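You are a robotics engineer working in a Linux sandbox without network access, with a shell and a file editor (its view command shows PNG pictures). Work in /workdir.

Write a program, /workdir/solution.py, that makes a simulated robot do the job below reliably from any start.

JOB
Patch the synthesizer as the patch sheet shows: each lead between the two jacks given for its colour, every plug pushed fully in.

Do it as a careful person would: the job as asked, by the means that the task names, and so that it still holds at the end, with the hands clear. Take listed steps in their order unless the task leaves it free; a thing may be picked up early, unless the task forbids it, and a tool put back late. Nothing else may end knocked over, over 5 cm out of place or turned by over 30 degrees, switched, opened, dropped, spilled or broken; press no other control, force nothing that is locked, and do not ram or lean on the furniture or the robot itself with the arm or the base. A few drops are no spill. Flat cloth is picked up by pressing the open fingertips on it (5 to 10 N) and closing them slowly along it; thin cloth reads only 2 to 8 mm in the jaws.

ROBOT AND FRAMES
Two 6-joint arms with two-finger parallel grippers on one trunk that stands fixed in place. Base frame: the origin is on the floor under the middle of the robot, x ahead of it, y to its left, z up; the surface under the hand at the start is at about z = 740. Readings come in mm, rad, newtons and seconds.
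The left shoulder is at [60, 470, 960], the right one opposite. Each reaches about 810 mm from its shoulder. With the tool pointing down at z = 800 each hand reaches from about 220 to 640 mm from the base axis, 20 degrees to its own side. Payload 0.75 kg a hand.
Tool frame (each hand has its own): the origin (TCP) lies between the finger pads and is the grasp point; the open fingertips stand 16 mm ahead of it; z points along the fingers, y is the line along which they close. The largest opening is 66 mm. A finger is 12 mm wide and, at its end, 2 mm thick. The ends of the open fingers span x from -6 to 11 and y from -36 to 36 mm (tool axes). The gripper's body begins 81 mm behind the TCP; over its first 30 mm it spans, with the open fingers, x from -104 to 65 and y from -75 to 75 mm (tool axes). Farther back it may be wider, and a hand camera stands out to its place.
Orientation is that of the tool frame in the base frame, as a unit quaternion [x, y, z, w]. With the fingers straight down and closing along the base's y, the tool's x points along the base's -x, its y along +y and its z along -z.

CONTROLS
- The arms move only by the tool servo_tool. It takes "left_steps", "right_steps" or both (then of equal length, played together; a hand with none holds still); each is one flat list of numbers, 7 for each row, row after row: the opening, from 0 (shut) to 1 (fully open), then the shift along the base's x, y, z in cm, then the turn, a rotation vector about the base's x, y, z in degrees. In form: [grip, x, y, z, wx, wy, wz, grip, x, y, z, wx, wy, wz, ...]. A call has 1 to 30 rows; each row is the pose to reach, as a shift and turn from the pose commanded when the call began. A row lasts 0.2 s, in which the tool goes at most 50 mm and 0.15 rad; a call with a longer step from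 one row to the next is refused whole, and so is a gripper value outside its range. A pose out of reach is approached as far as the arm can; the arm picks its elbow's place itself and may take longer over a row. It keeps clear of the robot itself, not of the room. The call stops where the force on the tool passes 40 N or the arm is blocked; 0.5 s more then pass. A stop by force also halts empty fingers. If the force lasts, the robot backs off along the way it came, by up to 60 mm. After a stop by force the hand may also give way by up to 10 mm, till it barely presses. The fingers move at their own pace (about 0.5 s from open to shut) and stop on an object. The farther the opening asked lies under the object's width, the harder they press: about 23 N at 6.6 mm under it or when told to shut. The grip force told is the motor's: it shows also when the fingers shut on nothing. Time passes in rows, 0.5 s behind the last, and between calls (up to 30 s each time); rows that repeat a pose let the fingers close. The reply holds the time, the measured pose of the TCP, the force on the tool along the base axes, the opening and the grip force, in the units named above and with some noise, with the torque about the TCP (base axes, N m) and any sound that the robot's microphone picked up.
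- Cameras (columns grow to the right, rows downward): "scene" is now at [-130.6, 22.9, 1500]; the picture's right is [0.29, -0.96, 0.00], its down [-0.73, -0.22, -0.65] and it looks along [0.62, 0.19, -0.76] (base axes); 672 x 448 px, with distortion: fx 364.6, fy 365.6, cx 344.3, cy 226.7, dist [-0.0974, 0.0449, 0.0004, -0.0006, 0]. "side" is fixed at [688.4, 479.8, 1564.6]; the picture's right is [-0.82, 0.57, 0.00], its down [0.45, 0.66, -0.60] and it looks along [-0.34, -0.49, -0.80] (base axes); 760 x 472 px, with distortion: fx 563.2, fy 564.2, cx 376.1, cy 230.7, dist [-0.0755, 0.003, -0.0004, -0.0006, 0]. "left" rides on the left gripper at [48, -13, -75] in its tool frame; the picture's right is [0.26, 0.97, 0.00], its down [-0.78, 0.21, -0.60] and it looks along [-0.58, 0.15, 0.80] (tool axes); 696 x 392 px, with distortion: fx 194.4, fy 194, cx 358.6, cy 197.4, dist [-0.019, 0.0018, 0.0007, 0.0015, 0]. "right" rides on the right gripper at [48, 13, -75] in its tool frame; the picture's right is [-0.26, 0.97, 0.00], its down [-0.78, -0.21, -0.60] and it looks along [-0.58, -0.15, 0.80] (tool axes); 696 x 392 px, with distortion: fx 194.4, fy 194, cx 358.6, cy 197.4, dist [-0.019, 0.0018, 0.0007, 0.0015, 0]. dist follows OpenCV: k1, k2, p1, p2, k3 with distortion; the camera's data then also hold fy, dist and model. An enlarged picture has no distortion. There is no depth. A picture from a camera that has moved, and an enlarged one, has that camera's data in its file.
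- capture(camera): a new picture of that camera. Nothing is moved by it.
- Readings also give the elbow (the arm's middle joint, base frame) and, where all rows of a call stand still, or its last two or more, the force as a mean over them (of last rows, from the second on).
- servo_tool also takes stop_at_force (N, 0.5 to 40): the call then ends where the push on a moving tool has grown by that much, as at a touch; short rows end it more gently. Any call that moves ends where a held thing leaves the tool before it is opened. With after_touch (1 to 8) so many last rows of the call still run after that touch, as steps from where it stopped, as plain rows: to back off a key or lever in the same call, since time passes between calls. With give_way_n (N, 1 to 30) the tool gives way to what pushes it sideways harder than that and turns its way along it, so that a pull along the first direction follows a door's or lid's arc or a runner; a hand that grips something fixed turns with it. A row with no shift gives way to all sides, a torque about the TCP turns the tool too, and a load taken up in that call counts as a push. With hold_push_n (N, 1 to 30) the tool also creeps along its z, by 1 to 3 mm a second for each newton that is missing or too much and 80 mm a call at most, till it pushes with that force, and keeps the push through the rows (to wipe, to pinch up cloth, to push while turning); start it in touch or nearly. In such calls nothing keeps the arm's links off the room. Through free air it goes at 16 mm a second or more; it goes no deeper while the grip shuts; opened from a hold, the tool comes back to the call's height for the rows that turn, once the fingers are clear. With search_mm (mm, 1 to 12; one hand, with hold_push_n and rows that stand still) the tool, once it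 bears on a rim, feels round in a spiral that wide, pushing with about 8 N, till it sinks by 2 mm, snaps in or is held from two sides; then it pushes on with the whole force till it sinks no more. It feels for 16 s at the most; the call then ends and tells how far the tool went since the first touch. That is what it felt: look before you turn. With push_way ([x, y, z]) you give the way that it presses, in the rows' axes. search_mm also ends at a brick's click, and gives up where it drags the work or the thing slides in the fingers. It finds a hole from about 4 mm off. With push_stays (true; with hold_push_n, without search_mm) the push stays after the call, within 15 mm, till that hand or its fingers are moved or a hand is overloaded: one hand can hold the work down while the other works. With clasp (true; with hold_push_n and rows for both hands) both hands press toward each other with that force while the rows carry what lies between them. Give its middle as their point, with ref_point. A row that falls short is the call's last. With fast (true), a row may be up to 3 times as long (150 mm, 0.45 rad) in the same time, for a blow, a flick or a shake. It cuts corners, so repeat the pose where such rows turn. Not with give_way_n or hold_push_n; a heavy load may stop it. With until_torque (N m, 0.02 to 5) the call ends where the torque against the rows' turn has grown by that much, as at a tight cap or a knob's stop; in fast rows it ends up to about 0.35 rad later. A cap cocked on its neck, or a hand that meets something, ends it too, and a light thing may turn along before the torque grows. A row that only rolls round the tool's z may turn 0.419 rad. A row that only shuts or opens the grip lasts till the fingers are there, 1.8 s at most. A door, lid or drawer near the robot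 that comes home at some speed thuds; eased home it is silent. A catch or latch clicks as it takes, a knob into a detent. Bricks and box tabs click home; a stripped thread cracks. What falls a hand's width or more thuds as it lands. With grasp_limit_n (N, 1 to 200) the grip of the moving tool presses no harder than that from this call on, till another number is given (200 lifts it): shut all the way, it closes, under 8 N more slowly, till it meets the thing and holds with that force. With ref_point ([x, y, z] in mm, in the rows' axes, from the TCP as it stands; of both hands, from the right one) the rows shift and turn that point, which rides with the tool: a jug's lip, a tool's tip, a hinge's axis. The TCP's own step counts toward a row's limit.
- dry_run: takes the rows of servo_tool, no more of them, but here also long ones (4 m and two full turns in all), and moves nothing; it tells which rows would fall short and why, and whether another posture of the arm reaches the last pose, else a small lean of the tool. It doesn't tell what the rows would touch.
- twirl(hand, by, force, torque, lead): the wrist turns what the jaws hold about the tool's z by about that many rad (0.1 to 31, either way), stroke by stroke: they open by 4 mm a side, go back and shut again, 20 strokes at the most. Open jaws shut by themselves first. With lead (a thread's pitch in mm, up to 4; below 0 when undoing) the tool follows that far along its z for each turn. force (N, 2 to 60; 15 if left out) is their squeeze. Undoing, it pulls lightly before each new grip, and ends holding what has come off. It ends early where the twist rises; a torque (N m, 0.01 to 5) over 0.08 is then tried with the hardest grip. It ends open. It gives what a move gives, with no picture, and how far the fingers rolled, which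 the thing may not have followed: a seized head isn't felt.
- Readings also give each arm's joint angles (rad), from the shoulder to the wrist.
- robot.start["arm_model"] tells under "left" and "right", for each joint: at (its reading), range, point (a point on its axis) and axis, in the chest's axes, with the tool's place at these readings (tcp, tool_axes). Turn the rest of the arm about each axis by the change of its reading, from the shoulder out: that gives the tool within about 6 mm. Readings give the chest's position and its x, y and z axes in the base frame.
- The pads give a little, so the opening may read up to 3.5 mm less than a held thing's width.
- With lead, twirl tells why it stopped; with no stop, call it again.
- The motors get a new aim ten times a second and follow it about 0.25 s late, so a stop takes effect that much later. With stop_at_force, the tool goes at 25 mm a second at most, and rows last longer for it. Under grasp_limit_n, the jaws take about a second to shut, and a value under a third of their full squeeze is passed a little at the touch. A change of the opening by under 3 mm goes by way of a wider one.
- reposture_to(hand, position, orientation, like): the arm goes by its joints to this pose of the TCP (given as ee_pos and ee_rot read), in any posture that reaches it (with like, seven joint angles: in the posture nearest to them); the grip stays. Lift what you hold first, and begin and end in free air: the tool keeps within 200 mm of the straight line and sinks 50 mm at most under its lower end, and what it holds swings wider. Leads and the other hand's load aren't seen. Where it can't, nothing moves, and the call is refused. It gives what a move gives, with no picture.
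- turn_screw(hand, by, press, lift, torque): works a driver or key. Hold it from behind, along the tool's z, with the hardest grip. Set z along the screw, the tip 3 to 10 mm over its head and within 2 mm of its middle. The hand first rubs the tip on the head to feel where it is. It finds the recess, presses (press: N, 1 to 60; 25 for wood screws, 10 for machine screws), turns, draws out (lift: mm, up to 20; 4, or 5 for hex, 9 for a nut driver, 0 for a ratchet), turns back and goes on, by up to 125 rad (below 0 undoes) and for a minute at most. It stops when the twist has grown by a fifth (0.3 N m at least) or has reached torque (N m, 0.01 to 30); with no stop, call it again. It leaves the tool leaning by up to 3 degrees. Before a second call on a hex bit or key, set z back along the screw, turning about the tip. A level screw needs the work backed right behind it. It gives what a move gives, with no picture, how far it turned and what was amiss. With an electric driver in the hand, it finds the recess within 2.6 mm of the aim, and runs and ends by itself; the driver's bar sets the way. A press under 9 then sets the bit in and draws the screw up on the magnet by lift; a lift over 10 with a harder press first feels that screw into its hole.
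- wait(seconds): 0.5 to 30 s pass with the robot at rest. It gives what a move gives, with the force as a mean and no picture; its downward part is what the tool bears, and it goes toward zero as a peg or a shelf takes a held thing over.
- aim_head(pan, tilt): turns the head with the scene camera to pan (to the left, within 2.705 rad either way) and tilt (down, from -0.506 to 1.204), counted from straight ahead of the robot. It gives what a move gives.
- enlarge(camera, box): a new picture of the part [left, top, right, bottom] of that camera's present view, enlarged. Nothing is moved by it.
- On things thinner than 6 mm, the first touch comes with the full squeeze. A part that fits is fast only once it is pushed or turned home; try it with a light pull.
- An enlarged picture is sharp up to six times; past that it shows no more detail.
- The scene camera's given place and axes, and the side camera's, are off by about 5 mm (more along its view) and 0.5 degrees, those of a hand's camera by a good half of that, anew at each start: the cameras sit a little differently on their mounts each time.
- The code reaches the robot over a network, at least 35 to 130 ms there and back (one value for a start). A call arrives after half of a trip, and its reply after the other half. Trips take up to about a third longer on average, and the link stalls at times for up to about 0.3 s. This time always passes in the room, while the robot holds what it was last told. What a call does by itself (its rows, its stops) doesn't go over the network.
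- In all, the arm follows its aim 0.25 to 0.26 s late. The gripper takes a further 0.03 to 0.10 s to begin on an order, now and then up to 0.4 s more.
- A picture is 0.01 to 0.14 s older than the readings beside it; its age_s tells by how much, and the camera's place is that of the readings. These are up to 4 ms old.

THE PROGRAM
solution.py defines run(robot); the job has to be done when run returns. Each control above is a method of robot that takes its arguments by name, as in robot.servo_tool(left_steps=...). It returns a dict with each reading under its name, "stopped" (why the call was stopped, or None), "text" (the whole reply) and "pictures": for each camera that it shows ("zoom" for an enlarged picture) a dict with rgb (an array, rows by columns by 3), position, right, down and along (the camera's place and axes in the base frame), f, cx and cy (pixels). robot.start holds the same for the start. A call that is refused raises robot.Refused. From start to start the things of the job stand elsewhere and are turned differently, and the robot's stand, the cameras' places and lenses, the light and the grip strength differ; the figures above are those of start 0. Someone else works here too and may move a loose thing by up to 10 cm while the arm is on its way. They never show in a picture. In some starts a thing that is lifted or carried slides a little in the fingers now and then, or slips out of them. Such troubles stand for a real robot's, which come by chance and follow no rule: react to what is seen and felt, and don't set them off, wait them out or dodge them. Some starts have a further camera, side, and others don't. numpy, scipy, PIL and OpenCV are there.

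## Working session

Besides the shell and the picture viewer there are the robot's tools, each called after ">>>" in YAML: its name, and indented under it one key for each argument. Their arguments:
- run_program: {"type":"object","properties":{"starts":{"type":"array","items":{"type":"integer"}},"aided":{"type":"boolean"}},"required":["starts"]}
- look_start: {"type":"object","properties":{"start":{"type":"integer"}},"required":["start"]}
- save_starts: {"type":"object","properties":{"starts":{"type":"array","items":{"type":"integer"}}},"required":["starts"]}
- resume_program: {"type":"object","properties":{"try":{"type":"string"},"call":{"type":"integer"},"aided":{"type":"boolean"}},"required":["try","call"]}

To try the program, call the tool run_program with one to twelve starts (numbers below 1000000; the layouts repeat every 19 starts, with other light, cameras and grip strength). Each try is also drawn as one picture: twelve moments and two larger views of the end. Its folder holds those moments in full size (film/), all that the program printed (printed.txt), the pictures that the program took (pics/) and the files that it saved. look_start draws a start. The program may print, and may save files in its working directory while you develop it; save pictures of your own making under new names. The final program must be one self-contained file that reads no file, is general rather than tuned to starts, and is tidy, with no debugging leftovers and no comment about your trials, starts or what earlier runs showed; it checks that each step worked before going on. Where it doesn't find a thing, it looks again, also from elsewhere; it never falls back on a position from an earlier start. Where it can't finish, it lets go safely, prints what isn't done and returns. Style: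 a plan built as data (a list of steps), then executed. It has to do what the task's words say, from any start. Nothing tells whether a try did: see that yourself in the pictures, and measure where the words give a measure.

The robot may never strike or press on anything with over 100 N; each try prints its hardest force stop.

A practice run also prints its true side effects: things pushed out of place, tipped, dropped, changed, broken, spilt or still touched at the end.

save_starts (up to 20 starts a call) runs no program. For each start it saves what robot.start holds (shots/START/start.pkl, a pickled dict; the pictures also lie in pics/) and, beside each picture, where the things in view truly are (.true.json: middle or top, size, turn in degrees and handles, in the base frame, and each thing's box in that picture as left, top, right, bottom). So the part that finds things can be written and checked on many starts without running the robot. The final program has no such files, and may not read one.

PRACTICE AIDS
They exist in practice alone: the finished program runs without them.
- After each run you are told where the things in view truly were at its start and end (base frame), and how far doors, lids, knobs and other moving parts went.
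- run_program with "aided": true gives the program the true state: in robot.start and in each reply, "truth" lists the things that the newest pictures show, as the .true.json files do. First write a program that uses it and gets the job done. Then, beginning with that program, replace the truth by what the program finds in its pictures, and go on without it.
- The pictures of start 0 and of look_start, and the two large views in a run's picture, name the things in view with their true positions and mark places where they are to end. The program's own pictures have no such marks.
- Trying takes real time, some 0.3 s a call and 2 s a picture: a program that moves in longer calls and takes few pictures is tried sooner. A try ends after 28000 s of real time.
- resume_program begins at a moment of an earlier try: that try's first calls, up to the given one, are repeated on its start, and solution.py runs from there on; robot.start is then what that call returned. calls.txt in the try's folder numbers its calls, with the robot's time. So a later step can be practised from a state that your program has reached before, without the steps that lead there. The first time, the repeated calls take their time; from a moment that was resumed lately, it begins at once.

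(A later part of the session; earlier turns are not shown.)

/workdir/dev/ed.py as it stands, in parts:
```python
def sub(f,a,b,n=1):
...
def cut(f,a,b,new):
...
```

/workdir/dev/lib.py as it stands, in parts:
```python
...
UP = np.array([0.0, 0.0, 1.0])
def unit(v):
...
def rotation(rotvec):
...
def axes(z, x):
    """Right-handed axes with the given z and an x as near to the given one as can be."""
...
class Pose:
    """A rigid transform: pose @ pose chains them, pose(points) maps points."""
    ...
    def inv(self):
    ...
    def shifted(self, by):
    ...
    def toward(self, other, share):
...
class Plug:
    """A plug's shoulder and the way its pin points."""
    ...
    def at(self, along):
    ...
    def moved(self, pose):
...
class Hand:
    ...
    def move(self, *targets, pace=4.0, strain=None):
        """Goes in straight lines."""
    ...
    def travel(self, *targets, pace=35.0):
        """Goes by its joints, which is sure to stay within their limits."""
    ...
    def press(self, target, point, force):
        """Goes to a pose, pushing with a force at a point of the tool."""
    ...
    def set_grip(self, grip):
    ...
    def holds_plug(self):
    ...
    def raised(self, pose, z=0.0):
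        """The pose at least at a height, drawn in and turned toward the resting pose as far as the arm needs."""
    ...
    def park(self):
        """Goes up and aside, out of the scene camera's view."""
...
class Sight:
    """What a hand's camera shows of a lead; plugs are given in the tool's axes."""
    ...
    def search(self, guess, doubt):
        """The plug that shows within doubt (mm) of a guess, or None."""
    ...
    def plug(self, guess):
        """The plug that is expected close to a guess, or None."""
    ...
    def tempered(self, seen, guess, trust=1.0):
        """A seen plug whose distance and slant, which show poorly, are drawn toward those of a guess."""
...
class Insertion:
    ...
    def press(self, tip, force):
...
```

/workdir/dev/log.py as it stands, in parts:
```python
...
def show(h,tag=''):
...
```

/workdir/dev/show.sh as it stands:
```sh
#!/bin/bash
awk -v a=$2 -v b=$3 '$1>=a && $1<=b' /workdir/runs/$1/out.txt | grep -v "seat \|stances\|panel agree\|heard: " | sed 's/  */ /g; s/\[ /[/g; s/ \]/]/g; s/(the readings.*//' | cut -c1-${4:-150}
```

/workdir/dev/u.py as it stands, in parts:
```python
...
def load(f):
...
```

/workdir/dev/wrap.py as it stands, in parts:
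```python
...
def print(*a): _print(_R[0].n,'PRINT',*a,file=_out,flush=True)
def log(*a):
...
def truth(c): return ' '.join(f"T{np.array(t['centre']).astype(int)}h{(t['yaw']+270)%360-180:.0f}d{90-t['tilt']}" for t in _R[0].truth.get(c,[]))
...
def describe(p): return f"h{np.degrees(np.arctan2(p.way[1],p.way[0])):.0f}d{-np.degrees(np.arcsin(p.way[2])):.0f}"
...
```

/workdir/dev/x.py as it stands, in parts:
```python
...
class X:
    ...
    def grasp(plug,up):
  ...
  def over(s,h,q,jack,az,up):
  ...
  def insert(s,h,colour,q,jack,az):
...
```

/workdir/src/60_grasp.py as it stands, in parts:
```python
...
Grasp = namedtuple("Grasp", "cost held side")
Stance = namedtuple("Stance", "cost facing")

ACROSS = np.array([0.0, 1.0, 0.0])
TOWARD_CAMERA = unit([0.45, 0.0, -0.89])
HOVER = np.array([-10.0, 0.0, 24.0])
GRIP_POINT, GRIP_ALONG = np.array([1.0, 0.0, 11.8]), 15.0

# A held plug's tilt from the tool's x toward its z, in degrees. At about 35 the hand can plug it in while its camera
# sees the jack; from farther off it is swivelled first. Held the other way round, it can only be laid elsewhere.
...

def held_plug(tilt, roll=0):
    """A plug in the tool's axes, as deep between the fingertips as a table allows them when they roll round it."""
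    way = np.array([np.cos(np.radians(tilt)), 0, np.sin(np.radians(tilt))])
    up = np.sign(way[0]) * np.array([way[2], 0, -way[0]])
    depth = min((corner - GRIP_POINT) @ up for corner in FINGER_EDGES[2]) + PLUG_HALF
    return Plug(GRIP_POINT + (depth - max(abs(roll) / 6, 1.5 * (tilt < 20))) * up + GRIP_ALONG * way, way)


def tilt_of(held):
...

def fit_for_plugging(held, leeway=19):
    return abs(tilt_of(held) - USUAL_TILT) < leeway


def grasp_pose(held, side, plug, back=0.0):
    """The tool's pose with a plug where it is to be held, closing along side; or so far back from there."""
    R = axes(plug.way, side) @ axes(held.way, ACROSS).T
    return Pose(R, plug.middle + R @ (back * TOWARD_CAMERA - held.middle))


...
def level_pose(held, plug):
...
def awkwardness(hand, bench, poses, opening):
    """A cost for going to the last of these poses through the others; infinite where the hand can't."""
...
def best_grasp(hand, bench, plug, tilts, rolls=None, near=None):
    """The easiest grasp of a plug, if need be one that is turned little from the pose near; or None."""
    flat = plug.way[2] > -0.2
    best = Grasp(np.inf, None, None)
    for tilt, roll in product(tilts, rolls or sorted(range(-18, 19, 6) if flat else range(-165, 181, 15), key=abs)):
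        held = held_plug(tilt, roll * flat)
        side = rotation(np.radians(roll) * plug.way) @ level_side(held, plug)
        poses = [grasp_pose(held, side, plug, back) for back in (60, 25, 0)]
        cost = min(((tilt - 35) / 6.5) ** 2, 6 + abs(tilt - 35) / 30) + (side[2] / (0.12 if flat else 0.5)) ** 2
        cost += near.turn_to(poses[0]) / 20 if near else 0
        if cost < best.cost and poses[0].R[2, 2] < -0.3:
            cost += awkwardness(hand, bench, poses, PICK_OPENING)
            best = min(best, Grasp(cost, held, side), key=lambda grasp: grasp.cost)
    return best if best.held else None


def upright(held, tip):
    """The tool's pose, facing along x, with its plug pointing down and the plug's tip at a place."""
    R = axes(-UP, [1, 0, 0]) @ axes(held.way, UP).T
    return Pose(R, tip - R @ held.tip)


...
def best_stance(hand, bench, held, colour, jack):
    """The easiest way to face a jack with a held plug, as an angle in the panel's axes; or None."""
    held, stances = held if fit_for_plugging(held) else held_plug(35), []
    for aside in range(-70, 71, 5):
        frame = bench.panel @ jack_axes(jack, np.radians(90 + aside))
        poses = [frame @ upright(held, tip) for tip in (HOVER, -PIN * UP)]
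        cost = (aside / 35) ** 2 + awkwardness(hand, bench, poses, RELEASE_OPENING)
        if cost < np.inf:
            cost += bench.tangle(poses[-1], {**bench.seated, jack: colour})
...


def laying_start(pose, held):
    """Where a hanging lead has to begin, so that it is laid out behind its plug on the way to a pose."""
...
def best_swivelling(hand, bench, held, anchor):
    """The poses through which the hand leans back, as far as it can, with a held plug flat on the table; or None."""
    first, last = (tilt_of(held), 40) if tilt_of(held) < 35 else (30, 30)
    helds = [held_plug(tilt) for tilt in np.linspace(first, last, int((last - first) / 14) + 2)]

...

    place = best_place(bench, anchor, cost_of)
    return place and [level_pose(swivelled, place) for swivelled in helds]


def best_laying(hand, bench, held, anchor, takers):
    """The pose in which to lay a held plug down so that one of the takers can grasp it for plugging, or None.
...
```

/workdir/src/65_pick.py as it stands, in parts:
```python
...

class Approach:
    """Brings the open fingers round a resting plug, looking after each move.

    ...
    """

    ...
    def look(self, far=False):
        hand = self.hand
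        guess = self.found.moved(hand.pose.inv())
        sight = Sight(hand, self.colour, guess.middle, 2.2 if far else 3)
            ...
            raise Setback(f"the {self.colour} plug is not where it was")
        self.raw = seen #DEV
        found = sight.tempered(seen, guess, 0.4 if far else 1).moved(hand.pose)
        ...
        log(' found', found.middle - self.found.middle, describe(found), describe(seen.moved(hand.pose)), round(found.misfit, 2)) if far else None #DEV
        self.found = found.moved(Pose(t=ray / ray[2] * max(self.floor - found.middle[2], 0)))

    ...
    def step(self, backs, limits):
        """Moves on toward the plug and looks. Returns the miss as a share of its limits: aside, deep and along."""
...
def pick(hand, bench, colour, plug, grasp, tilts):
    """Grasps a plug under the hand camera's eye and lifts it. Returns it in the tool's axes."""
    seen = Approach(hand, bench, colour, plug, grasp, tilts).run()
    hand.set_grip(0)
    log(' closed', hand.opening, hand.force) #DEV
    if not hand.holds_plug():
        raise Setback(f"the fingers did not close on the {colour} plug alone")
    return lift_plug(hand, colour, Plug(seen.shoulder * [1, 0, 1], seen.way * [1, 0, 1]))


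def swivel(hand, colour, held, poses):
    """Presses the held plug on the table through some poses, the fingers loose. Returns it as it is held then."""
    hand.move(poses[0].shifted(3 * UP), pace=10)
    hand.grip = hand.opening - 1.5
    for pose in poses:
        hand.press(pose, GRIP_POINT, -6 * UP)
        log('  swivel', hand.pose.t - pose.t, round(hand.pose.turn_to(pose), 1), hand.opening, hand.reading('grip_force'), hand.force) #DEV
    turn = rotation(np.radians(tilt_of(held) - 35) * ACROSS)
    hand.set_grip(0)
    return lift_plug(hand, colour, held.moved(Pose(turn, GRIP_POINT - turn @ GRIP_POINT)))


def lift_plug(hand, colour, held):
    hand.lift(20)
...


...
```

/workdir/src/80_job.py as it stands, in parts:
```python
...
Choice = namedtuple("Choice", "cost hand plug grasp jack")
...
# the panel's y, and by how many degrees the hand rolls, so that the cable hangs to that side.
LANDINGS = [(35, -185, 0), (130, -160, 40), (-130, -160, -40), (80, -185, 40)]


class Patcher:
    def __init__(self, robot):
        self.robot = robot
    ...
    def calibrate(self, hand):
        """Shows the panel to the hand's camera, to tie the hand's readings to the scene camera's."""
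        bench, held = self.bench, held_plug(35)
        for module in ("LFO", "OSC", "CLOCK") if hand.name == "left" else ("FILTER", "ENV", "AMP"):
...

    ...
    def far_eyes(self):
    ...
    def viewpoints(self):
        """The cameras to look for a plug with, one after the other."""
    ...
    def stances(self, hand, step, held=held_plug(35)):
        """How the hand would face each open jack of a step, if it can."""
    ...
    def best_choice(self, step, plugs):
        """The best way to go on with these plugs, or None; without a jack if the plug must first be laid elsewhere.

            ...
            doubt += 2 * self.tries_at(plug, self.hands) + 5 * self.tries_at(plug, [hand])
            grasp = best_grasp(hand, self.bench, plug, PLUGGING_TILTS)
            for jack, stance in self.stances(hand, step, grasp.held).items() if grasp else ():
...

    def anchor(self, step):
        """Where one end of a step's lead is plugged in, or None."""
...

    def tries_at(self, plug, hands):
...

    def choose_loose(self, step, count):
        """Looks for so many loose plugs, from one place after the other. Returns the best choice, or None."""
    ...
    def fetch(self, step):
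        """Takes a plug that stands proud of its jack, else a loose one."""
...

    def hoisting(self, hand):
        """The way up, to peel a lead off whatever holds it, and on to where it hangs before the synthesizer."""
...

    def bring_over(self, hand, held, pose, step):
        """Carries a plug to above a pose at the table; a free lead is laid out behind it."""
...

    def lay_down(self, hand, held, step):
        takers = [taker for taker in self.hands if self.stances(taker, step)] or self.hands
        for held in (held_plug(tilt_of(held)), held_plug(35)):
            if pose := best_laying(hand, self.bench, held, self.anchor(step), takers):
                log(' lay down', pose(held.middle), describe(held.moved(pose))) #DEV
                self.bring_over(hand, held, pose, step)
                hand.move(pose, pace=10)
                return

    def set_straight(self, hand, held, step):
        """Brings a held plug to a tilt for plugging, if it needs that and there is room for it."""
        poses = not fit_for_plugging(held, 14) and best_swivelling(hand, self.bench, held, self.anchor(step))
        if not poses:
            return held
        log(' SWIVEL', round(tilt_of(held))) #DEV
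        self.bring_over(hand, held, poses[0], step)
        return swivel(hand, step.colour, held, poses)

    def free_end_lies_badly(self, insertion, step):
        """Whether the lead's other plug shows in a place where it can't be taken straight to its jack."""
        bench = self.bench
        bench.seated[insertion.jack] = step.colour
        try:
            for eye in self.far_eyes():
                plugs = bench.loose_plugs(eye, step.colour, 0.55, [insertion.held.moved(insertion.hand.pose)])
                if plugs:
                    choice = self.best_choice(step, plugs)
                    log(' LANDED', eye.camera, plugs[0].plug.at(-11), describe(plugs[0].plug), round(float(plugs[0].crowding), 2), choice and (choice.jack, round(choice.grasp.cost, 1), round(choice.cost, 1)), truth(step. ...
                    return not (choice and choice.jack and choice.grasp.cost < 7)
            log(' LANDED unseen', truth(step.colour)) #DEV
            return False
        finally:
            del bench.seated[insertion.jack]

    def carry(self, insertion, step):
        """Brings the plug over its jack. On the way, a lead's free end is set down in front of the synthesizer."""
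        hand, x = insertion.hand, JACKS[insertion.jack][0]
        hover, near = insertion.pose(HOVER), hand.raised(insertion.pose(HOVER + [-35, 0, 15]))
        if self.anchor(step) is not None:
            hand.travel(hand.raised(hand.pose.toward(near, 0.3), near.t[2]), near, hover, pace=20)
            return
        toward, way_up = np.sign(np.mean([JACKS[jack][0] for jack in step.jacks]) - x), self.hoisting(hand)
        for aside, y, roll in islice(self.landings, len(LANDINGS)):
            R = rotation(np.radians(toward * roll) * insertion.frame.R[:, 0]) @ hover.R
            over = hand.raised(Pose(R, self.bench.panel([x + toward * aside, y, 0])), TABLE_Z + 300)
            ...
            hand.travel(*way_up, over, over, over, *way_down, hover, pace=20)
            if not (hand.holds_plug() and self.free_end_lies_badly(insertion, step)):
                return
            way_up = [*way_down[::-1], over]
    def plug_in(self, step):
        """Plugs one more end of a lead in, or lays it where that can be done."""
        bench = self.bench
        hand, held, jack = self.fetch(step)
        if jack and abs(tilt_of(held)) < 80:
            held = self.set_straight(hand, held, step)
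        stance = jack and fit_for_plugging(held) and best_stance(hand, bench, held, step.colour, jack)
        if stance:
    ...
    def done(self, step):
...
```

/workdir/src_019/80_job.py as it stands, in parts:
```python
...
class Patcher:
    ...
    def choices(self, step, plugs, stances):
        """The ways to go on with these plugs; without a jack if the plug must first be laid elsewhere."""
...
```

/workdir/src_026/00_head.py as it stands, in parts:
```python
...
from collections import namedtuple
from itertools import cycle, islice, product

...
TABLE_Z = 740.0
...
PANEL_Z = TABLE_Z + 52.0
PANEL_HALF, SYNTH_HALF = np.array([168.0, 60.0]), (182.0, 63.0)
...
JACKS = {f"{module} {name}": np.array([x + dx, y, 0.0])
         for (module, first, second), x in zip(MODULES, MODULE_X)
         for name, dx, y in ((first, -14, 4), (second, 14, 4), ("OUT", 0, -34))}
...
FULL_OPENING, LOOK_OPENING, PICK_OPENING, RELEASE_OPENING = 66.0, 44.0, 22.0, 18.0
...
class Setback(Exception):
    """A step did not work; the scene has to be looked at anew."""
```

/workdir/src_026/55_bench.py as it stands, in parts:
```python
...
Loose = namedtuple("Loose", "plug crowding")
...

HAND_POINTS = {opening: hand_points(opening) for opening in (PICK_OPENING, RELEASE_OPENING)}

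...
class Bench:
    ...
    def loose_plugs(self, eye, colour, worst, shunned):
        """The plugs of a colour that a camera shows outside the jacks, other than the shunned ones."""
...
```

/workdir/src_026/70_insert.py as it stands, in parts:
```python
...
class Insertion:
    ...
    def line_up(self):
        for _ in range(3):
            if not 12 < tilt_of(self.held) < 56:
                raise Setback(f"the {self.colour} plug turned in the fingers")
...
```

```bash
cd /workdir && python3 - <<'Q'
import sys; sys.path.insert(0,'dev')
from ed import *
f='src/60_grasp.py'
cut(f,"# A held plug's tilt from","def held_plug",'''# A held plug's tilt from the tool's x toward its z, in degrees. Near the usual one the hand can plug it in while its
# camera sees the jack. From farther off it can be swivelled there; held the other way round, it can only be moved.
USUAL_TILT = 35
PLUGGING_TILTS = (35, 30, 40, 45, 25)
SWIVELLING_TILTS = (*PLUGGING_TILTS, 15, 5, -5, -15, -25, 55, 65)
MOVING_TILTS = (*SWIVELLING_TILTS, 180, 195, 210)


''')
sub(f,'''Stance = namedtuple("Stance", "cost facing")
''','''Stance = namedtuple("Stance", "cost facing")
Raking = namedtuple("Raking", "cost over start end")
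''')
sub(f,"GRIP_POINT, GRIP_ALONG =","FINGERTIPS = np.array([2.7, 0.0, 16.0])\nGRIP_POINT, GRIP_ALONG =")
sub(f,"def held_plug(tilt, roll=0):","def held_plug(tilt=USUAL_TILT, roll=0):")
sub(f,'''def grasp_pose(''','''def swivelled(held):
    """How a plug is about to be held once it has been swivelled."""
    return held_plug(np.clip(tilt_of(held), 23, 38))


def grasp_pose(''')
sub(f,"else held_plug(35), []","else swivelled(held), []")
sub(f,'''        cost = min(((tilt - 35) / 6.5) ** 2, 6 + abs(tilt - 35) / 30) + (side[2] / (0.12 if flat else 0.5)) ** 2
''','''        unusual = abs(tilt - USUAL_TILT)
        cost = min((unusual / 6.5) ** 2, 6 + unusual / 30) + (side[2] / (0.12 if flat else 0.5)) ** 2
''')
sub(f,"(tilt_of(held), 40) if tilt_of(held) < 35","(tilt_of(held), 40) if tilt_of(held) < USUAL_TILT")
sub(f,"[level_pose(swivelled, place) for swivelled in helds]","[level_pose(each, place) for each in helds]")
sub(f,'''def upright(''','''def best_raking(hand, bench, plug):
    """The easiest way to set the shut fingertips behind a plug and draw it away from the synthesizer; or None."""
    place = bench.panel.inv()(plug.middle)[:2]
    beyond = np.sign(place) * np.maximum(np.abs(place) - SYNTH_HALF, 0)
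    away = bench.panel.R @ unit([*beyond - [0, 0.1], 0])
    rakings = []
    for behind, lean, sense in product((8, 5, 2), (0, 0.3, 0.55, 0.7), (1, -1)):
        R = axes(-UP - lean * away, sense * np.cross(UP, away))
        start = Pose(R, plug.middle - behind * away - 3 * UP - R @ FINGERTIPS)
        poses = [start.shifted(40 * UP + 15 * away), start, start.shifted(50 * away)]
        rakings.append(Raking(8 - behind + awkwardness(hand, bench, poses, 0), *poses))
    best = min(rakings, key=lambda raking: raking.cost)
    return best if best.cost < np.inf else None


def upright(''')
sub('src/55_bench.py',"for opening in (PICK_OPENING, RELEASE_OPENING)}","for opening in (0, RELEASE_OPENING, PICK_OPENING)}")
f='src/65_pick.py'
sub(f,'''class Approach:''','''def spot_plug(hand, colour, plug, far):
    """Where the hand's camera shows a resting plug to be, by the hand's own readings."""
    guess = plug.moved(hand.pose.inv())
    sight = Sight(hand, colour, guess.middle, 2.2 if far else 3)
    seen = sight.search(guess, 30) if far else sight.plug(guess)
    if seen is None:
        raise Setback(f"the {colour} plug is not where it was")
    hand.raw = seen #DEV
    log(' found', (sight.tempered(seen, guess, 0.4).middle - guess.middle) @ hand.pose.R.T, describe(seen.moved(hand.pose)), round(seen.misfit, 2)) if far else None #DEV
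    return sight.tempered(seen, guess, 0.4 if far else 1).moved(hand.pose)


class Approach:''')
cut(f,'''        hand = self.hand
        guess = self.found.moved''','''        self.found = found.moved(Pose(t=ray''','''        found = spot_plug(self.hand, self.colour, self.found, far)
        ray = found.middle - self.hand.pose(self.hand.mount.t)
''')
sub(f,"self.raw","hand.raw",3)
cut(f,"    turn = rotation(np.radians(tilt_of(held) - 35)","def lift_plug",'''    hand.set_grip(0)
    return lift_plug(hand, colour, swivelled(held))


def rake(hand, colour, plug, raking):
    """Draws a plug that can't be grasped into the open."""
    hand.grip = RELEASE_OPENING
    hand.travel(hand.raised(raking.over, raking.over.t[2] + 90), raking.over)
    shift = (spot_plug(hand, colour, plug, far=True).middle - plug.middle) * [1, 1, 0]
    hand.set_grip(0)
    hand.move(raking.start.toward(raking.over, 0.3).shifted(shift))
    for pose in (raking.start, raking.end):
        hand.press(pose.shifted(shift), FINGERTIPS, -3 * UP)
        log('  rake', hand.pose.t - pose.t - shift, hand.force) #DEV
    hand.move(hand.pose.shifted(20 * UP))


''')
f='src/80_job.py'
sub(f,"held_plug(35)","held_plug()",3)
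cut(f,"            grasp = best_grasp(hand, self.bench, plug, PLUGGING_TILTS)","    def anchor(",'''            grasp = best_grasp(hand, self.bench, plug, self.tilts(step))
            for jack, stance in self.stances(hand, step, grasp.held).items() if grasp else ():
                cost = stance.cost + 0.5 * (max(hardship.values()) - hardship[jack])
                choices.append(Choice(doubt + grasp.cost + cost, hand, plug, grasp, jack))
            if grasp := best_grasp(hand, self.bench, plug, MOVING_TILTS):
                choices.append(Choice(doubt + grasp.cost + 17, hand, plug, grasp, None))
            elif raking := plug.misfit < 0.5 and best_raking(hand, self.bench, plug):
                choices.append(Choice(doubt + raking.cost + 40, hand, plug, raking, None))
        return min(choices, key=lambda choice: choice.cost, default=None)

    def tilts(self, step):
        """An anchored lead springs back when its plug is laid elsewhere, so that plug is rather swivelled."""
        return PLUGGING_TILTS if self.anchor(step) is None else SWIVELLING_TILTS

''')
cut(f,"    def choose_loose(","    def hoisting(",'''    def choices(self, step):
        """The best choice for a plug that stands proud of its jack, then for the loose ones from each viewpoint."""
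        bench = self.bench
        for jack in set(step.jacks) & set(bench.proud):
            log('UNPLUG', jack) #DEV
            del bench.seated[jack]
            yield self.best_choice(step, [Loose(Plug(bench.panel(JACKS[jack]) + bench.proud[jack] * UP, -UP), 0)])
            bench.seated[jack] = step.colour
        doubtful = [tried.plug for tried in self.tried if tried.plug.misfit > 0.5]
        shunned = [plug for plug in doubtful if self.tries_at(plug, self.hands) > 1]
        for worst in (0.62, 0.8):
            for eye in self.viewpoints():
                if plugs := bench.loose_plugs(eye, step.colour, worst, shunned):
                    log(' eye', eye.camera, [round(float(p.crowding), 2) for p in plugs], 'truth', truth(step.colour)) #DEV
                    yield self.best_choice(step, plugs)

    def choose(self, step):
        choice = next(filter(None, self.choices(step)), None)
        if choice is None:
            self.tried.clear()
            raise Setback(f"no {step.colour} plug can be found and grasped")
        log(' choice', choice.hand.name, choice.plug.at(-11), describe(choice.plug), *(['RAKE'] if isinstance(choice.grasp, Raking) else ['tilt', round(tilt_of(choice.grasp.held)), choice.grasp.side]), round(choice.grasp.cost, 1), choice.jack) #DEV
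        self.tried.append(choice)
        for hand in self.hands:
            hand.park()
        return choice

''')
cut(f,"    def bring_over(","    def carry(",'''    def lay_down(self, hand, held, step):
        """Lays a held plug where it can be grasped better; a free lead is laid out behind it."""
        anchor = self.anchor(step)
        takers = [taker for taker in self.hands if self.stances(taker, step)] or self.hands
        for held in (held_plug(tilt_of(held)), held_plug()):
            if pose := best_laying(hand, self.bench, held, anchor, takers):
                break
        else:
            raise Setback(f"there is no place to lay the {step.colour} plug")
        log(' lay down', pose(held.middle), describe(held.moved(pose))) #DEV
        path = [hand.raised(hand.pose, PANEL_Z + 70)]
        if anchor is None:
            path = [*self.hoisting(hand), *[hand.raised(laying_start(pose, held))] * 3]
        hand.travel(*path, hand.raised(pose, TABLE_Z + 90), pace=20)
        hand.move(pose, pace=10)

    def set_straight(self, hand, held, step):
        """Swivels the held plug of an anchored lead if it needs that. Returns it as it is held then."""
        anchor = self.anchor(step)
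        if anchor is not None and abs(tilt_of(held)) < 80 and not fit_for_plugging(held, 14):
            if poses := best_swivelling(hand, self.bench, held, anchor):
                log(' SWIVEL', round(tilt_of(held))) #DEV
                return swivel(hand, step.colour, held, poses)
        return held

    def free_end_cost(self, insertion, step):
        """How hard it would be to take the lead's other plug to its jack, as it lies now."""
        bench = self.bench
        bench.seated[insertion.jack] = step.colour
        try:
            for eye in self.far_eyes():
                if plugs := bench.loose_plugs(eye, step.colour, 0.55, [insertion.held.moved(insertion.hand.pose)]):
                    choice = self.best_choice(step, plugs)
                    log(' LANDED', eye.camera, plugs[0].plug.at(-11), describe(plugs[0].plug), round(float(plugs[0].crowding), 2), choice and (choice.jack, round(choice.grasp.cost, 1), round(choice.cost, 1)), truth(step.colour)) #DEV
                    return np.inf if choice is None else choice.grasp.cost if choice.jack else choice.cost
            log(' LANDED unseen', truth(step.colour)) #DEV
            return UNSEEN_COST
        finally:
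            del bench.seated[insertion.jack]

''')
sub(f,"        for aside, y, roll in islice(self.landings, len(LANDINGS)):\n","        for (aside, y, roll), bearable in zip(self.landings, BEARABLE_COSTS):\n")
sub(f,"            if not (hand.holds_plug() and self.free_end_lies_badly(insertion, step)):\n","            if not hand.holds_plug() or self.free_end_cost(insertion, step) < bearable:\n")
sub(f,'''(80, -185, 40)]
''','''(80, -185, 40)]

# How hard the free end may be to take up after each of these landings, and what is assumed where it doesn't show.
BEARABLE_COSTS, UNSEEN_COST = (7, 8, 9, 10, 14, 14, 14, 20, 30, 30, 30, 30), 12
''')
cut(f,"        hand, held, jack = self.fetch(step)","        stance = jack and",'''        _, hand, plug, grasp, jack = self.choose(step)
        if isinstance(grasp, Raking):
            rake(hand, step.colour, plug, grasp)
            return
        held = pick(hand, bench, step.colour, plug, grasp, [self.tilts(step)] * bool(jack) + [MOVING_TILTS])
        held = self.set_straight(hand, held, step) if jack else held
''')
sub(f,'"""Plugs one more end of a lead in, or lays it where that can be done."""','"""Plugs one more end of a lead in, or moves it to where that can be done."""')
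sub('src/65_pick.py','''    hand.move(poses[0].shifted(3 * UP), pace=10)
''','''    hand.travel(hand.raised(hand.pose, PANEL_Z + 70), hand.raised(poses[0], TABLE_Z + 90), pace=20)
    hand.move(poses[0].shifted(3 * UP), pace=10)
''')
sub('src/00_head.py',"cycle, islice, product","cycle, product")
Q
./build.sh lib && python3 dev/resume.py 026_start38 210 90 && python3 dev/names.py | head
```

```text
['CLOCK OUT', 'ENV GATE', 'LFO OUT', 'FILTER CUTOFF', 'OSC OUT']
```

>>> resume_program:
  try: "026_start38"
  call: 210
  aided: true

```text
start 38: the program ran to its end; ended at 487 s after 90 calls; force stops 0; side effects: sy green b is still touched; picture: runs/030_start38/film.png
truly, at the start (base frame, mm): red patch lead middle [397.0, 198.0, 742.0]; red plug middle [401.0, 283.0, 745.0], turned -1.0 degrees; red plug middle [445.0, 282.0, 745.0], turned -1.0 degrees; blue patch lead middle [336.0, 240.0, 742.0]; blue plug middle [303.0, 328.0, 745.0], turned 7.0 degrees; blue plug middle [347.0, 333.0, 745.0], turned 7.0 degrees; yellow patch lead middle [279.0, 50.0, 742.0]; yellow plug middle [309.0, -40.0, 745.0], turned -175.0 degrees; yellow plug middle [265.0, -44.0, 745.0], turned -175.0 degrees; green patch lead middle [546.0, -183.0, 742.0]; green plug middle [482.0, -253.0, 745.0], turned 124.0 degrees; green plug middle [458.0, -216.0, 745.0], turned 124.0 degrees; purple patch lead middle [361.0, -114.0, 742.0]; purple plug middle [369.0, -208.0, 745.0], turned 172.0 degrees; purple plug middle [326.0, -201.0, 745.0], turned 172.0 degrees; lfo knob middle [542.0, 141.0, 799.0], turned to 135.0 degrees (shut 0.0, open 270.0)
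truly, at the end (base frame, mm): red patch lead middle [508.0, 29.0, 828.0]; red plug middle [466.0, 81.0, 803.0], turned 64.0 degrees; red plug middle [508.0, -15.0, 803.0], turned -29.0 degrees; blue patch lead middle [508.0, 48.0, 851.0]; blue plug middle [462.0, 136.0, 803.0], turned 92.0 degrees; blue plug middle [510.0, -43.0, 803.0], turned 12.0 degrees; yellow patch lead middle [279.0, 50.0, 742.0]; yellow plug middle [309.0, -40.0, 745.0], turned -175.0 degrees; yellow plug middle [265.0, -44.0, 745.0], turned -175.0 degrees; green patch lead middle [371.0, -120.0, 941.0]; green plug middle [383.0, -139.0, 782.0], turned -3.0 degrees; green plug middle [366.0, -161.0, 1030.0], turned 125.0 degrees; purple patch lead middle [474.0, 121.0, 876.0]; purple plug middle [460.0, 192.0, 803.0], turned -124.0 degrees; purple plug middle [506.0, 41.0, 803.0], turned 122.0 degrees; white knob middle [330.0, 438.0, 748.0], turned -90.0 degrees
truly, parts that move: lfo knob turns from 0 (shut) to 270 (open) degrees: 135 at the start, 135 to 135 on the way, 135 at the end; filter knob turns from 0 (shut) to 270 (open) degrees: 135 at the start, 135 to 135 on the way, 135 at the end; brown mailer left inner wall turns from 90 (shut) to 0 (open) degrees: 0 at the start, 0 to 0 on the way, 0 at the end; envelope knob turns from 0 (shut) to 270 (open) degrees: 135 at the start, 135 to 135 on the way, 135 at the end; clock knob turns from 0 (shut) to 270 (open) degrees: 135 at the start, 135 to 135 on the way, 135 at the end; brown mailer left back ear turns from 90 (shut) to 0 (open) degrees: 0 at the start, 0 to 0 on the way, 0 at the end; amp knob turns from 0 (shut) to 270 (open) degrees: 135 at the start, 135 to 135 on the way, 135 at the end
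```

```bash
cd /workdir && dev/show.sh 030_start38 1 120 170 | grep -v -E ' (lower|agree|press|search|seat|back|cand) ' | head -40
```

```text
3 edge 218.5074744229716
4 STEP Step(colour='red', jacks=('OSC OUT', 'FILTER IN'), ends=2) real 427 robot 335.4 at 21:55:20
6 eye scene [0.0] truth T[466 81 803]h154d89 T[419 163 749]h-136d-14
6 choice left [416.1 143.3 745.] h95d-2 RAKE 0.6 None
8 found [0.9 -2.9 1.4] h103d-13 0.2
11 rake [4.9 2. 5.] [-2.4 4.1 11.1]
12 rake [5.9 -0.8 6.6] [4.2 -2. 3.4]
17 STEP Step(colour='red', jacks=('OSC OUT', 'FILTER IN'), ends=2) real 463 robot 363.1 at 21:55:55
19 eye scene [0.0] truth T[466 81 803]h154d89 T[378 153 749]h-100d-14
19 choice left [374.5 134.3 745.] h123d-4 tilt -5 [0.8 0.5 0.1] 8.3 FILTER IN
21 found [3.8 -4.6 4.5] h130d-13 0.14
26 closed 9.7 [-3.2 3.1 4.7]
27 lift 1.7 [-0.7 1. -1.8]
29 held [0.7 0.7 2.] tip [30. 1.5 7.3] tilt -12.8 1.4 fit 0.24 0.22 w 9.7
29 place cost 9.3 (array([340.3, 164.6, 745.1]), 'h93d-0')
29 SWIVEL -14
32 swivel [0.1 2. 1.4] 0.2 9.9 12.7 [-5.7 9.8 17.5]
33 swivel [-1.1 0.1 0.8] 0.1 10.0 13.2 [-2.5 2.5 8.9]
34 swivel [-1.5 -0.4 0.1] 0.5 10.0 13.3 [-2.7 1.6 8.7]
35 swivel [-1.9 -0.2 0.9] 0.1 10.0 13.4 [-2.6 1.6 9.6]
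36 swivel [-1.5 0.6 0.] 0.5 10.0 13.5 [-3.9 3.5 8.2]
38 lift 0.4 [2.9 -4. -1.6]
40 held [3.2 0.2 -3.8] tip [31.9 0.5 16.6] tilt 17.2 0.5 fit 0.1 0.14 w 9.5
42 held [3. 0.3 -3.9] tip [31.7 0.5 16.6] tilt 17.4 0.5 fit 0.29 0.27 w 9.5
42 tip [-11.5 -0.9 21.6] -> [-14.2 -1.3 21.8] T[466 81 803]h154d89 T[492 -16 838]h62d85
44 held [2.8 0.5 -3.1] tip [31.6 0.9 17.1] tilt 16.9 0.8 fit 0.24 0.25 w 9.5
44 tip [-0.9 0.5 10.3] -> [-1.2 0.2 10.] T[466 81 803]h154d90 T[505 -16 827]h62d86
57 STEP Step(colour='green', jacks=('ENV OUT', 'AMP LEVEL'), ends=1) real 564 robot 424.5 at 21:57:37
59 eye scene [0.0, 0.0] truth T[482 -253 745]h-146d0 T[458 -216 745]h-146d0
59 choice right [454.6 -238.8 745.] h-144d2 tilt 5 [-0.6 0.8 0.] 7.3 None
61 found [-2.8 5.6 -1.] h-146d1 0.2
66 closed 9.5 [-4. -3.4 3.5]
67 lift -0.2 [0.3 0.4 -2.7]
69 held [-0.2 -0.4 1.4] tip [29.5 -0.4 17.] tilt 7.4 -0.0 fit 0.14 0.14 w 9.5
69 place cost 0.8 (array([362.5, -308.9, 745.1]), 'h-87d-0')
69 lay down [362.5 -308.9 748.1] h-87d0
76 STEP Step(colour='green', jacks=('ENV OUT', 'AMP LEVEL'), ends=1) real 619 robot 461.4 at 21:58:32
79 eye scene [0.0, 0.0] truth T[426 -122 745]h19d0 T[371 -300 749]h-57d3
79 choice right [369.4 -323.5 745.1] h-59d-1 tilt 35 [-0.9 -0.5 0.] 0.2 AMP LEVEL
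81 found [-7.3 7.8 -0.1] h-57d-2 0.15
```

```bash
cd /workdir && python3 - <<'Q'
import sys; sys.path.insert(0,'dev')
from ed import *
f='src/65_pick.py'
sub(f,"    for pose in poses:\n        hand.press(pose, GRIP_POINT, -6 * UP)","    for pose in poses[1:]:\n        hand.press(pose, GRIP_POINT, -5 * UP)")
sub('src/60_grasp.py',"leeway=19","leeway=21")
sub('src/70_insert.py',"not 12 < tilt_of(self.held) < 56","not fit_for_plugging(self.held, 23)")
Q
dev/show.sh 026_start28 232 310 170 | grep -v -E ' (lower|agree|press|search|seat|cand) ' | head -60
```

```text
234 STEP Step(colour='green', jacks=('ENV OUT', 'AMP LEVEL'), ends=1) real 622 robot 381.6 at 21:00:18
236 eye scene [] truth T[350 -45 746]h-106d5 T[366 -50 745]h-77d0
237 tied [3. 5.6 0.] 0.79
240 eye side [0.27] truth T[350 -45 746]h-106d5 T[366 -50 745]h-77d0
240 choice right [366.2 -44.2 761.2] h-73d34 tilt 35 [-1. -0.3 0.] 0.5 AMP LEVEL
242 found [-11.9 0. 1.7] h-117d27 h-116d26 0.7
242 regrasp False h-117d27 35 [-0.9 0.4 0.] 3.2 44
244 found [-6.2 3.9 -0.7] h-107d27 h-107d35 0.69
244 regrasp True h-107d27 35 [-1. 0.3 0.] 1.2 9
246 back 20 miss [-0.4 2.7 0.1] tilt 28.6 -0.6 fit 0.41 F [-2.2 -2.8 0.4] z 760.8
248 back 0 miss [-0.8 2.4 0.4] tilt 25.5 0.6 fit 0.35 F [-2.6 -4.5 0.9] z 757.8
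249 closed 0.0 [-0.4 -1.6 0.2]
249 PRINT Setback: the fingers did not close on the green plug alone
249 SETBACK the fingers did not close on the green plug alone T[350 -45 746]h-106d5 T[366 -50 745]h-77d0
254 STEP Step(colour='green', jacks=('ENV OUT', 'AMP LEVEL'), ends=1) real 664 robot 410.1 at 21:01:00
256 eye scene [] truth T[350 -45 746]h-106d5 T[366 -50 745]h-77d0
257 tied [3. 5.6 0.] 0.79
260 eye side [0.27] truth T[350 -45 746]h-106d5 T[366 -50 745]h-77d0
260 choice left [366.1 -44.1 761.3] h-73d34 tilt 40 [-1. -0.1 -0.2] 2.7 ENV OUT
262 found [-1.7 -2.8 -1.4] h-109d33 h-108d13 0.63
262 regrasp False h-109d33 35 [-0.9 0.4 -0.2] 2.8 35
264 found [-3.2 0.8 -1.2] h-101d30 h-105d12 0.64
266 back 20 miss [1.3 1.8 -2.1] tilt 26.5 -1.2 fit 0.41 F [2.8 -5. -1.5] z 757.8
268 back 0 miss [-2.9 -0.1 -0.2] tilt 21.0 -1.8 fit 0.33 F [-0.6 2.2 1.7] z 755.6
269 closed 0.1 [-0.1 -0.9 1.1]
269 PRINT Setback: the fingers did not close on the green plug alone
269 SETBACK the fingers did not close on the green plug alone T[350 -45 746]h-106d5 T[366 -50 745]h-77d0
274 STEP Step(colour='green', jacks=('ENV OUT', 'AMP LEVEL'), ends=1) real 703 robot 438.5 at 21:01:39
276 eye scene [0.33] truth T[351 -45 746]h-107d5 T[369 -51 746]h-75d0
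276 choice right [360.2 -46.8 755.4] h-62d20 tilt 35 [-0.9 -0.4 -0.2] 0.6 AMP LEVEL
278 found [4.7 0. 0.6] h-66d21 h-68d17 0.62
280 back 20 miss [-0.4 1. 0.7] tilt 19.5 3.0 fit 0.38 F [-2. -3.7 1.] z 755.0
282 back 0 miss [-1.9 10.2 0.7] tilt 19.7 2.0 fit 0.11 F [-2. -3.5 2.4] z 745.5
284 back 0 miss [1.7 -0.2 -5.4] tilt 31.5 -2.0 fit 0.16 F [-2.8 -7. 7.2] z 751.5
286 back 0 miss [3.9 0.5 -1.2] tilt 33.9 1.3 fit 0.1 F [-2.5 -5.4 2.8] z 751.5
287 closed 0.0 [-1.8 -1.2 4.6]
287 PRINT Setback: the fingers did not close on the green plug alone
287 SETBACK the fingers did not close on the green plug alone T[349 -41 746]h-110d2 T[369 -48 746]h-75d-1
292 STEP Step(colour='green', jacks=('ENV OUT', 'AMP LEVEL'), ends=1) real 743 robot 467.5 at 21:02:19
295 eye scene [0.07] truth T[344 -48 746]h-110d4 T[371 -50 745]h-71d0
295 choice left [342.1 -44.2 745.] h-111d4 tilt 35 [-0.9 0.4 0.] 0.7 ENV OUT
297 found [15.1 1.3 -0.3] h-109d3 h-109d1 0.16
299 back 20 miss [1.7 -1.3 2.2] tilt 40.5 0.2 fit 0.11 F [-2.6 2.8 2.3] z 744.7
301 back 0 miss [1.3 3.7 -1.1] tilt 37.4 -0.4 fit 0.11 F [-2.2 4. 3.9] z 744.8
303 back 0 miss [0.8 3.1 -2.5] tilt 36.5 0.1 fit 0.11 F [-2.5 1.6 4.7] z 745.1
305 back 0 miss [0.5 2.8 -2.6] tilt 36.9 -0.2 fit 0.1 F [-0.5 -1.6 4.7] z 744.9
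306 closed 9.5 [0.4 -1.7 7.5]
307 lift -3.6 [2.8 -3.2 -2.1]
309 held [-3. 0.1 0.5] tip [20.7 0. 30.3] tilt 38.6 -0.2 fit 0.17 0.19 w 9.5
```

```bash
cd /workdir && dev/show.sh 026_start28 205 234 170 | grep -v -E ' (lower|agree|press|search|seat|cand|back) ' | head -20; ls runs/026_start28/c23[5-9].jpg runs/026_start28/c24*.jpg; python3 mont.py v/a.png 2 0.9 runs/026_start28/c235.jpg runs/026_start28/c236.jpg; cat dev/t42.py; python3 dev/t42.py 026 | cut -c1-170
```

```text
215 STEP Step(colour='green', jacks=('ENV OUT', 'AMP LEVEL'), ends=1) real 558 robot 343.1 at 20:59:14
217 eye scene [0.0, 0.0] truth T[512 -146 745]h164d0 T[524 -104 745]h164d0
217 choice right [508.7 -142.2 745.1] h164d-0 tilt -15 [0.3 1. 0.] 6.6 None
219 found [2.9 1.8 1.2] h164d-0 h164d-0 0.23
224 closed 9.6 [-3.1 -1.1 5.6]
225 lift -0.5 [0. 0.7 -2.7]
227 held [-0. -0.3 3.7] tip [29.3 -0.6 9.2] tilt -12.6 -0.4 fit 0.19 0.24 w 9.6
227 place cost 3.0
227 lay down [360.3 -29.3 748.1] h-100d-0
234 STEP Step(colour='green', jacks=('ENV OUT', 'AMP LEVEL'), ends=1) real 622 robot 381.6 at 21:00:18
runs/026_start28/c235.jpg
runs/026_start28/c236.jpg
runs/026_start28/c237.jpg
runs/026_start28/c238.jpg
runs/026_start28/c239.jpg
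runs/026_start28/c240.jpg
runs/026_start28/c242.jpg
runs/026_start28/c244.jpg
runs/026_start28/c246.jpg
runs/026_start28/c248.jpg
import pickle,glob,re,sys,numpy as np
np.set_printoptions(precision=0,suppress=True,linewidth=200)
for d in sorted(sum((glob.glob(f'runs/{n}_start*') for n in sys.argv[1:]),[])):
    L={n:r for n,_,_,r in pickle.load(open(d+'/log.pkl','rb'))}
    syn=[(n,t) for n,r in L.items() for t in r.get('truth') or [] if t['name']=='synthesizer']
    if not syn: continue
    out=open(d+'/out.txt').read().split('\n'); lay=None
    for l in out:
        if ' STEP ' in l:
            k=int(l.split()[0])
            if lay and ends=='1':
                t=min(syn,key=lambda s:abs(s[0]-k))[1]; a=np.radians(t['yaw']); R=np.array([[np.cos(a),np.sin(a)],[-np.sin(a),np.cos(a)]])
                P=lambda p:'%4d,%4d'%tuple(R@(np.array(p[:2])-t['centre'][:2]))
                T=L.get(k+1,{}).get('truth') or []
                pl=sorted([x['centre'] for x in T if x['name']==col+' plug'],key=lambda c:np.hypot(c[0]-lay[0][0],c[1]-lay[0][1])); ld=[x['centre'] for x in T if x['name']==col+' patch lead']
                print(d[5:].replace('start','').ljust(7),col[0],'at',P(lay[0]),'h%4d'%((lay[1]-t['yaw']+180)%360-180),'->',*map(P,pl),'mid',*[P(c)+' z%d'%c[2] for c in ld])
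            lay=None; m=re.search(r"colour='(\w+).*ends=(\d)",l); col,ends=m[1],m[2]
        m=re.search(r'lay down \[(.*)\] h(-?\d+)',l)
        if m: lay=([float(x) for x in m[1].split()],int(m[2]))
026_23  g at   -2,-120 h   7 ->    4,-158  101,  30 mid   25, -36 z803
026_23  g at  -64,-168 h   0 ->  -48,-173  -81, -91 mid -128,-124 z746
026_23  y at   27,-146 h  -3 ->   29,-135   39,-157 mid  -49,-169 z746
026_27  g at  258,-149 h-180 ->  259,-146  407, -80 mid  370,-182 z745
026_28  g at  181,-153 h  -1 ->  198,-160  201,-144 mid  112,-165 z745
026_29  g at  340,-119 h   0 ->  310,-103  195,-119 mid  211, -42 z772
026_30  p at  345,-136 h   0 ->  341,-120  110, -83 mid  208,-158 z749
026_30  g at  345,-136 h   0 ->  344,-122  261, -38 mid  257,-130 z744
026_35  g at   47,-182 h   0 ->   41,-180  -81,-234 mid  -43,-154 z744
026_36  g at  325,-109 h   1 ->  338,-119  223, -98 mid  295,-154 z746
026_45  r at -181,-158 h 179 -> -193,-164   -1, -89 mid -107,-112 z756
026_45  g at  343,-135 h  -1 ->  344,-123  178,-100 mid  249,-186 z744
026_50  r at -285,-126 h-180 -> -295,-122 -192,-206 mid -173,-115 z746
026_51  g at  186,-176 h   0 ->  188,-180  -50, -87 mid   49,-185 z743
```

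View /workdir/v/a.png

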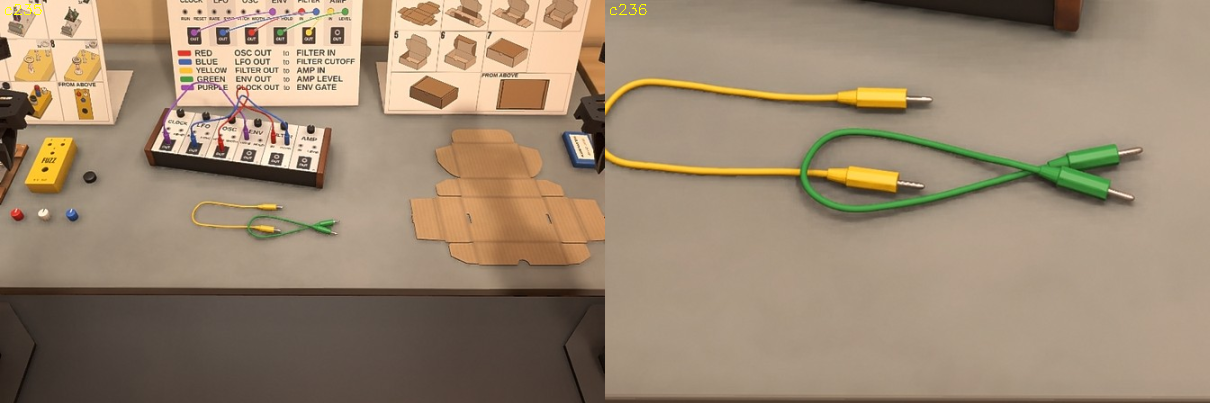

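```bash
cd /workdir && sed -n 58,152p src/30_plug.py; grep -E '^(236|256) .*cand' runs/026_start28/out.txt
```

```text
    usable = np.ones(cover.shape, bool) if hidden is None else ~hidden

    def band(x, width):
        frame = start.nudged(x)
        ends = view.pixels(frame([[0, 0, BODY / 2], [0, 0, -BODY / 2 - TAIL - 2.5]]))
        low = np.clip(ends.min(0) - 8 * scale - width, 0, view.size - 1).astype(int)
        high = np.clip(ends.max(0) + 8 * scale + width, 0, view.size - 1).astype(int)
        stride = max(1, int(width / 3))
        pixels = np.mgrid[low[0]:high[0] + 1:stride, low[1]:high[1] + 1:stride].reshape(2, -1).T
        pixels = pixels[(pixels - ends[1]) @ (ends[0] - ends[1]) >= 0]
        pixels = pixels[np.abs(outline_distance(view, frame, pixels)) < width]
        return pixels[usable[pixels[:, 1], pixels[:, 0]]], stride

    def settle(x, blur, roll, rounds):
        pixels, stride = band(x, 3 * blur)
        if len(pixels) * stride ** 2 < 25 * scale * 6 * blur:
            return x, np.inf
        seen = (cv2.GaussianBlur(cover, (0, 0), np.sqrt(blur ** 2 - 1)) if blur > 1.2 else cover)
        seen = seen[pixels[:, 1], pixels[:, 0]]

        def misses(y):
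            return 0.5 - 0.5 * np.tanh(0.85 * (outline_distance(view, start.nudged(y), pixels) - y[6]) / blur) - seen

        x = robust_fit(misses, x, [*spread, roll, 0.1], 0.25, rounds)[0]
        return x, (np.sqrt(np.mean(misses(x) ** 2)) * 4.6 * blur + max(abs(x[6]) - 1.3, 0)) / scale

    x = np.zeros(7)
    for blur in (2.0, 1.0, 0.4):
        x, misfit = settle(x, max(1.1, blur * scale), 0.01, 3)
    if scale > 3 and misfit < 1.5:
        tries = [settle(x + [0, 0, 0, 0, 0, roll, 0], 1.1, 30, 3) for roll in (-15, 0, 15)]
        x, misfit = settle(min(tries, key=lambda found: found[1])[0], 1.1, 30, 3)
    frame = start.nudged(x)
    spine = view.pixels(frame(np.outer(np.linspace(-BODY / 2 - TAIL, BODY / 2, 19), UP)))
    if np.mean(sample(cover, spine) * view.inside(spine)) < 0.35:
        misfit = np.inf
    plug = Plug(frame([0, 0, BODY / 2]), frame.R[:, 2], misfit)
    plug.frame, plug.x = frame, x #DEV
    return plug


def plug_shapes(cover, scale, most=4):
    """Where cover looks like a plug seen at scale (px per mm): (its middle, its way in the picture), best first."""
    grain = 0.6
    coarse = cv2.resize(cover, None, fx=grain / scale, fy=grain / scale, interpolation=cv2.INTER_AREA)
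    rows, columns = np.mgrid[-18:19, -18:19] / grain
    angles = np.radians(np.arange(0, 360, 12))
    scores = []
    for angle in angles:
        along = (columns * np.cos(angle) + rows * np.sin(angle)) / 0.95
        aside = np.abs(rows * np.cos(angle) - columns * np.sin(angle))
        radius = np.interp(along, [-BODY / 2 - TAIL, -BODY / 2], [TAIL_RADII[1], PLUG_HALF])
        outside = np.maximum(aside - radius, along - BODY / 2)
        telling = np.where(along > BODY / 2, 2, np.clip(aside - 1.5, 0.2, 1) * (along > -BODY / 2 - TAIL))
        kernel = np.tanh(0.5 - outside) * (outside < 4) * telling
        kernel /= np.where(kernel > 0, kernel[kernel > 0].sum(), -kernel[kernel < 0].sum())
        scores.append(cv2.filter2D(coarse, -1, kernel, borderType=cv2.BORDER_CONSTANT))
    best, turn = np.max(scores, axis=0), np.argmax(scores, axis=0)
    shapes = []
    while len(shapes) < most and best.max() > 0.33:
        column, row = cv2.minMaxLoc(best)[3]
        shapes.append(((np.array([column, row]) + 0.5) * scale / grain - 0.5, heading(angles[turn[row, column]])[:2]))
        plug_shapes.scores = getattr(plug_shapes, 'scores', [])[-9:] + [round(float(best.max()), 2)] #DEV
        cv2.line(best, *[tuple(int(n) for n in np.round([column, row] + end * grain * shapes[-1][1]))
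                         for end in (12, -24)], 0, int(15 * grain))
    return shapes


def slanted_ways(view, pixel, way, slants):
    """The ray through a pixel, and the ways in space that show there along a way in the picture."""
    ray, ahead = unit(view.rays([pixel, pixel + way]))
    return ray, [np.cos(slant) * unit(ahead - ray) + np.sin(slant) * ray for slant in np.radians(slants)]


def resting_height(way):
    """How far above a level the middle of a plug is that lies on it, or leans on its pin."""
    return max(PLUG_HALF, 1.5 - (PIN + BODY / 2) * way[2])


def resting_plug(view, cover, hidden, pixel, way, level):
    """The plug, lying or leaning on a level, that shows at a pixel of a far camera; in the base frame."""
    up = view.pose.R.T @ UP
    fits = []
    for sense in (1, -1):
        ray, ways = slanted_ways(view, pixel, sense * way, (0, -15, 15, -30, 30, -45, 45))
        flat = unit(ways[0] - ray * (ways[0] @ up) / (ray @ up))
        for guess in [flat] + [w for w in ways if w @ up < -0.2]:
            middle = ray * (level + resting_height(view.pose.R @ guess) - view.pose.t[2]) / (ray @ up)
            plug = fit_plug(view, cover, Plug(middle + guess * BODY / 2, guess), up if guess is flat else ray,
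                            [0.3, 5, 5, 15, 1], hidden).moved(view.pose)
            steeper = max(USUAL_LEAN - angle_between(plug.way, -UP), 0)
            rarity = 0.9 if guess is flat else 1 + min((steeper / 30) ** 2, 0.5)
            fits.append((plug.misfit * rarity, plug))
    resting_plug.fits = fits #DEV
    return min(fits, key=lambda fit: fit[0])[1]
236   cand [357.4 -45.3 755.2] h-62d21 0.69
236   cand [350.9 -32.  748.9] h49d22 0.79
256   cand [357.4 -45.2 755.2] h-62d21 0.7
256   cand [349.1 -41.  745.1] h-110d2 0.88
```

```bash
cd /workdir && cat dev/u.py | head -40; python3 - <<'Q'
import pickle
L=pickle.load(open('runs/026_start28/log.pkl','rb'))
for n,name,k,r in L:
    if n in(236,246): print(n,name,k,[t for t in r['truth'] if 'green plug' in t['name']])
Q
```

```text
import json,cv2,numpy as np,glob,pickle,sys
sys.path.insert(0,'/workdir'); sys.path.insert(0,'/workdir/dev')
from mont import mont
np.set_printoptions(precision=2,suppress=True,linewidth=160)
def load(f):
    f=f.replace('.png','').replace('.json','')
    p=json.load(open(f+'.json'))
    for k in ('position','right','down','along','dist'):
        if k in p: p[k]=np.array(p[k],float)
    p['rgb']=cv2.imread(f+'.png')[...,::-1].copy(); return p
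def save(f,rgb): cv2.imwrite('/workdir/v/'+f+'.png',np.ascontiguousarray(rgb[...,::-1]) if rgb.ndim==3 else rgb)
def draw_plug(im,view,frame,col=(255,255,255),k=1):
    import lib
    for part in lib.PLUG_PARTS[:2]:
        c=cv2.convexHull(((view.pixels(frame(part))+0.5)*k-0.5).astype(np.float32))
        cv2.polylines(im,[np.round(c*16).astype(np.int32)],True,col,1,cv2.LINE_AA,4)
def run_pics(R):
    """call number -> (picture file, reply)"""
    fs=sorted(glob.glob(R+'/pics/*zoom*.png'),key=lambda f:int(f.split('/')[-1].split('_')[0])); log=pickle.load(open(R+'/log.pkl','rb'))
    last={}
    for l in log: last={**last,**l[3]}; l[3].update(last)
    return {l[0]:(f,l[3],l[2]) for l,f in zip([l for l in log if l[1]=='enlarge'],fs)}
236 enlarge {'camera': 'scene', 'box': [270, 226, 382, 301]} [{'name': 'green plug', 'centre': [350.0, -45.0, 746.0], 'size': [11.0, 11.0, 50.0], 'yaw': 164.0, 'tilt': 85, 'foot_top_z': [738.0, 755.0]}, {'name': 'green plug', 'centre': [366.0, -50.0, 745.0], 'size': [11.0, 11.0, 50.0], 'yaw': -167.0, 'tilt': 90, 'foot_top_z': [739.0, 752.0]}]
246 enlarge {'camera': 'right', 'box': [251, 103, 483, 234]} [{'name': 'green plug', 'centre': [350.0, -45.0, 746.0], 'size': [11.0, 11.0, 50.0], 'yaw': 164.0, 'tilt': 85, 'foot_top_z': [738.0, 755.0]}, {'name': 'green plug', 'centre': [366.0, -50.0, 745.0], 'size': [11.0, 11.0, 50.0], 'yaw': -167.0, 'tilt': 90, 'foot_top_z': [739.0, 752.0]}]
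```

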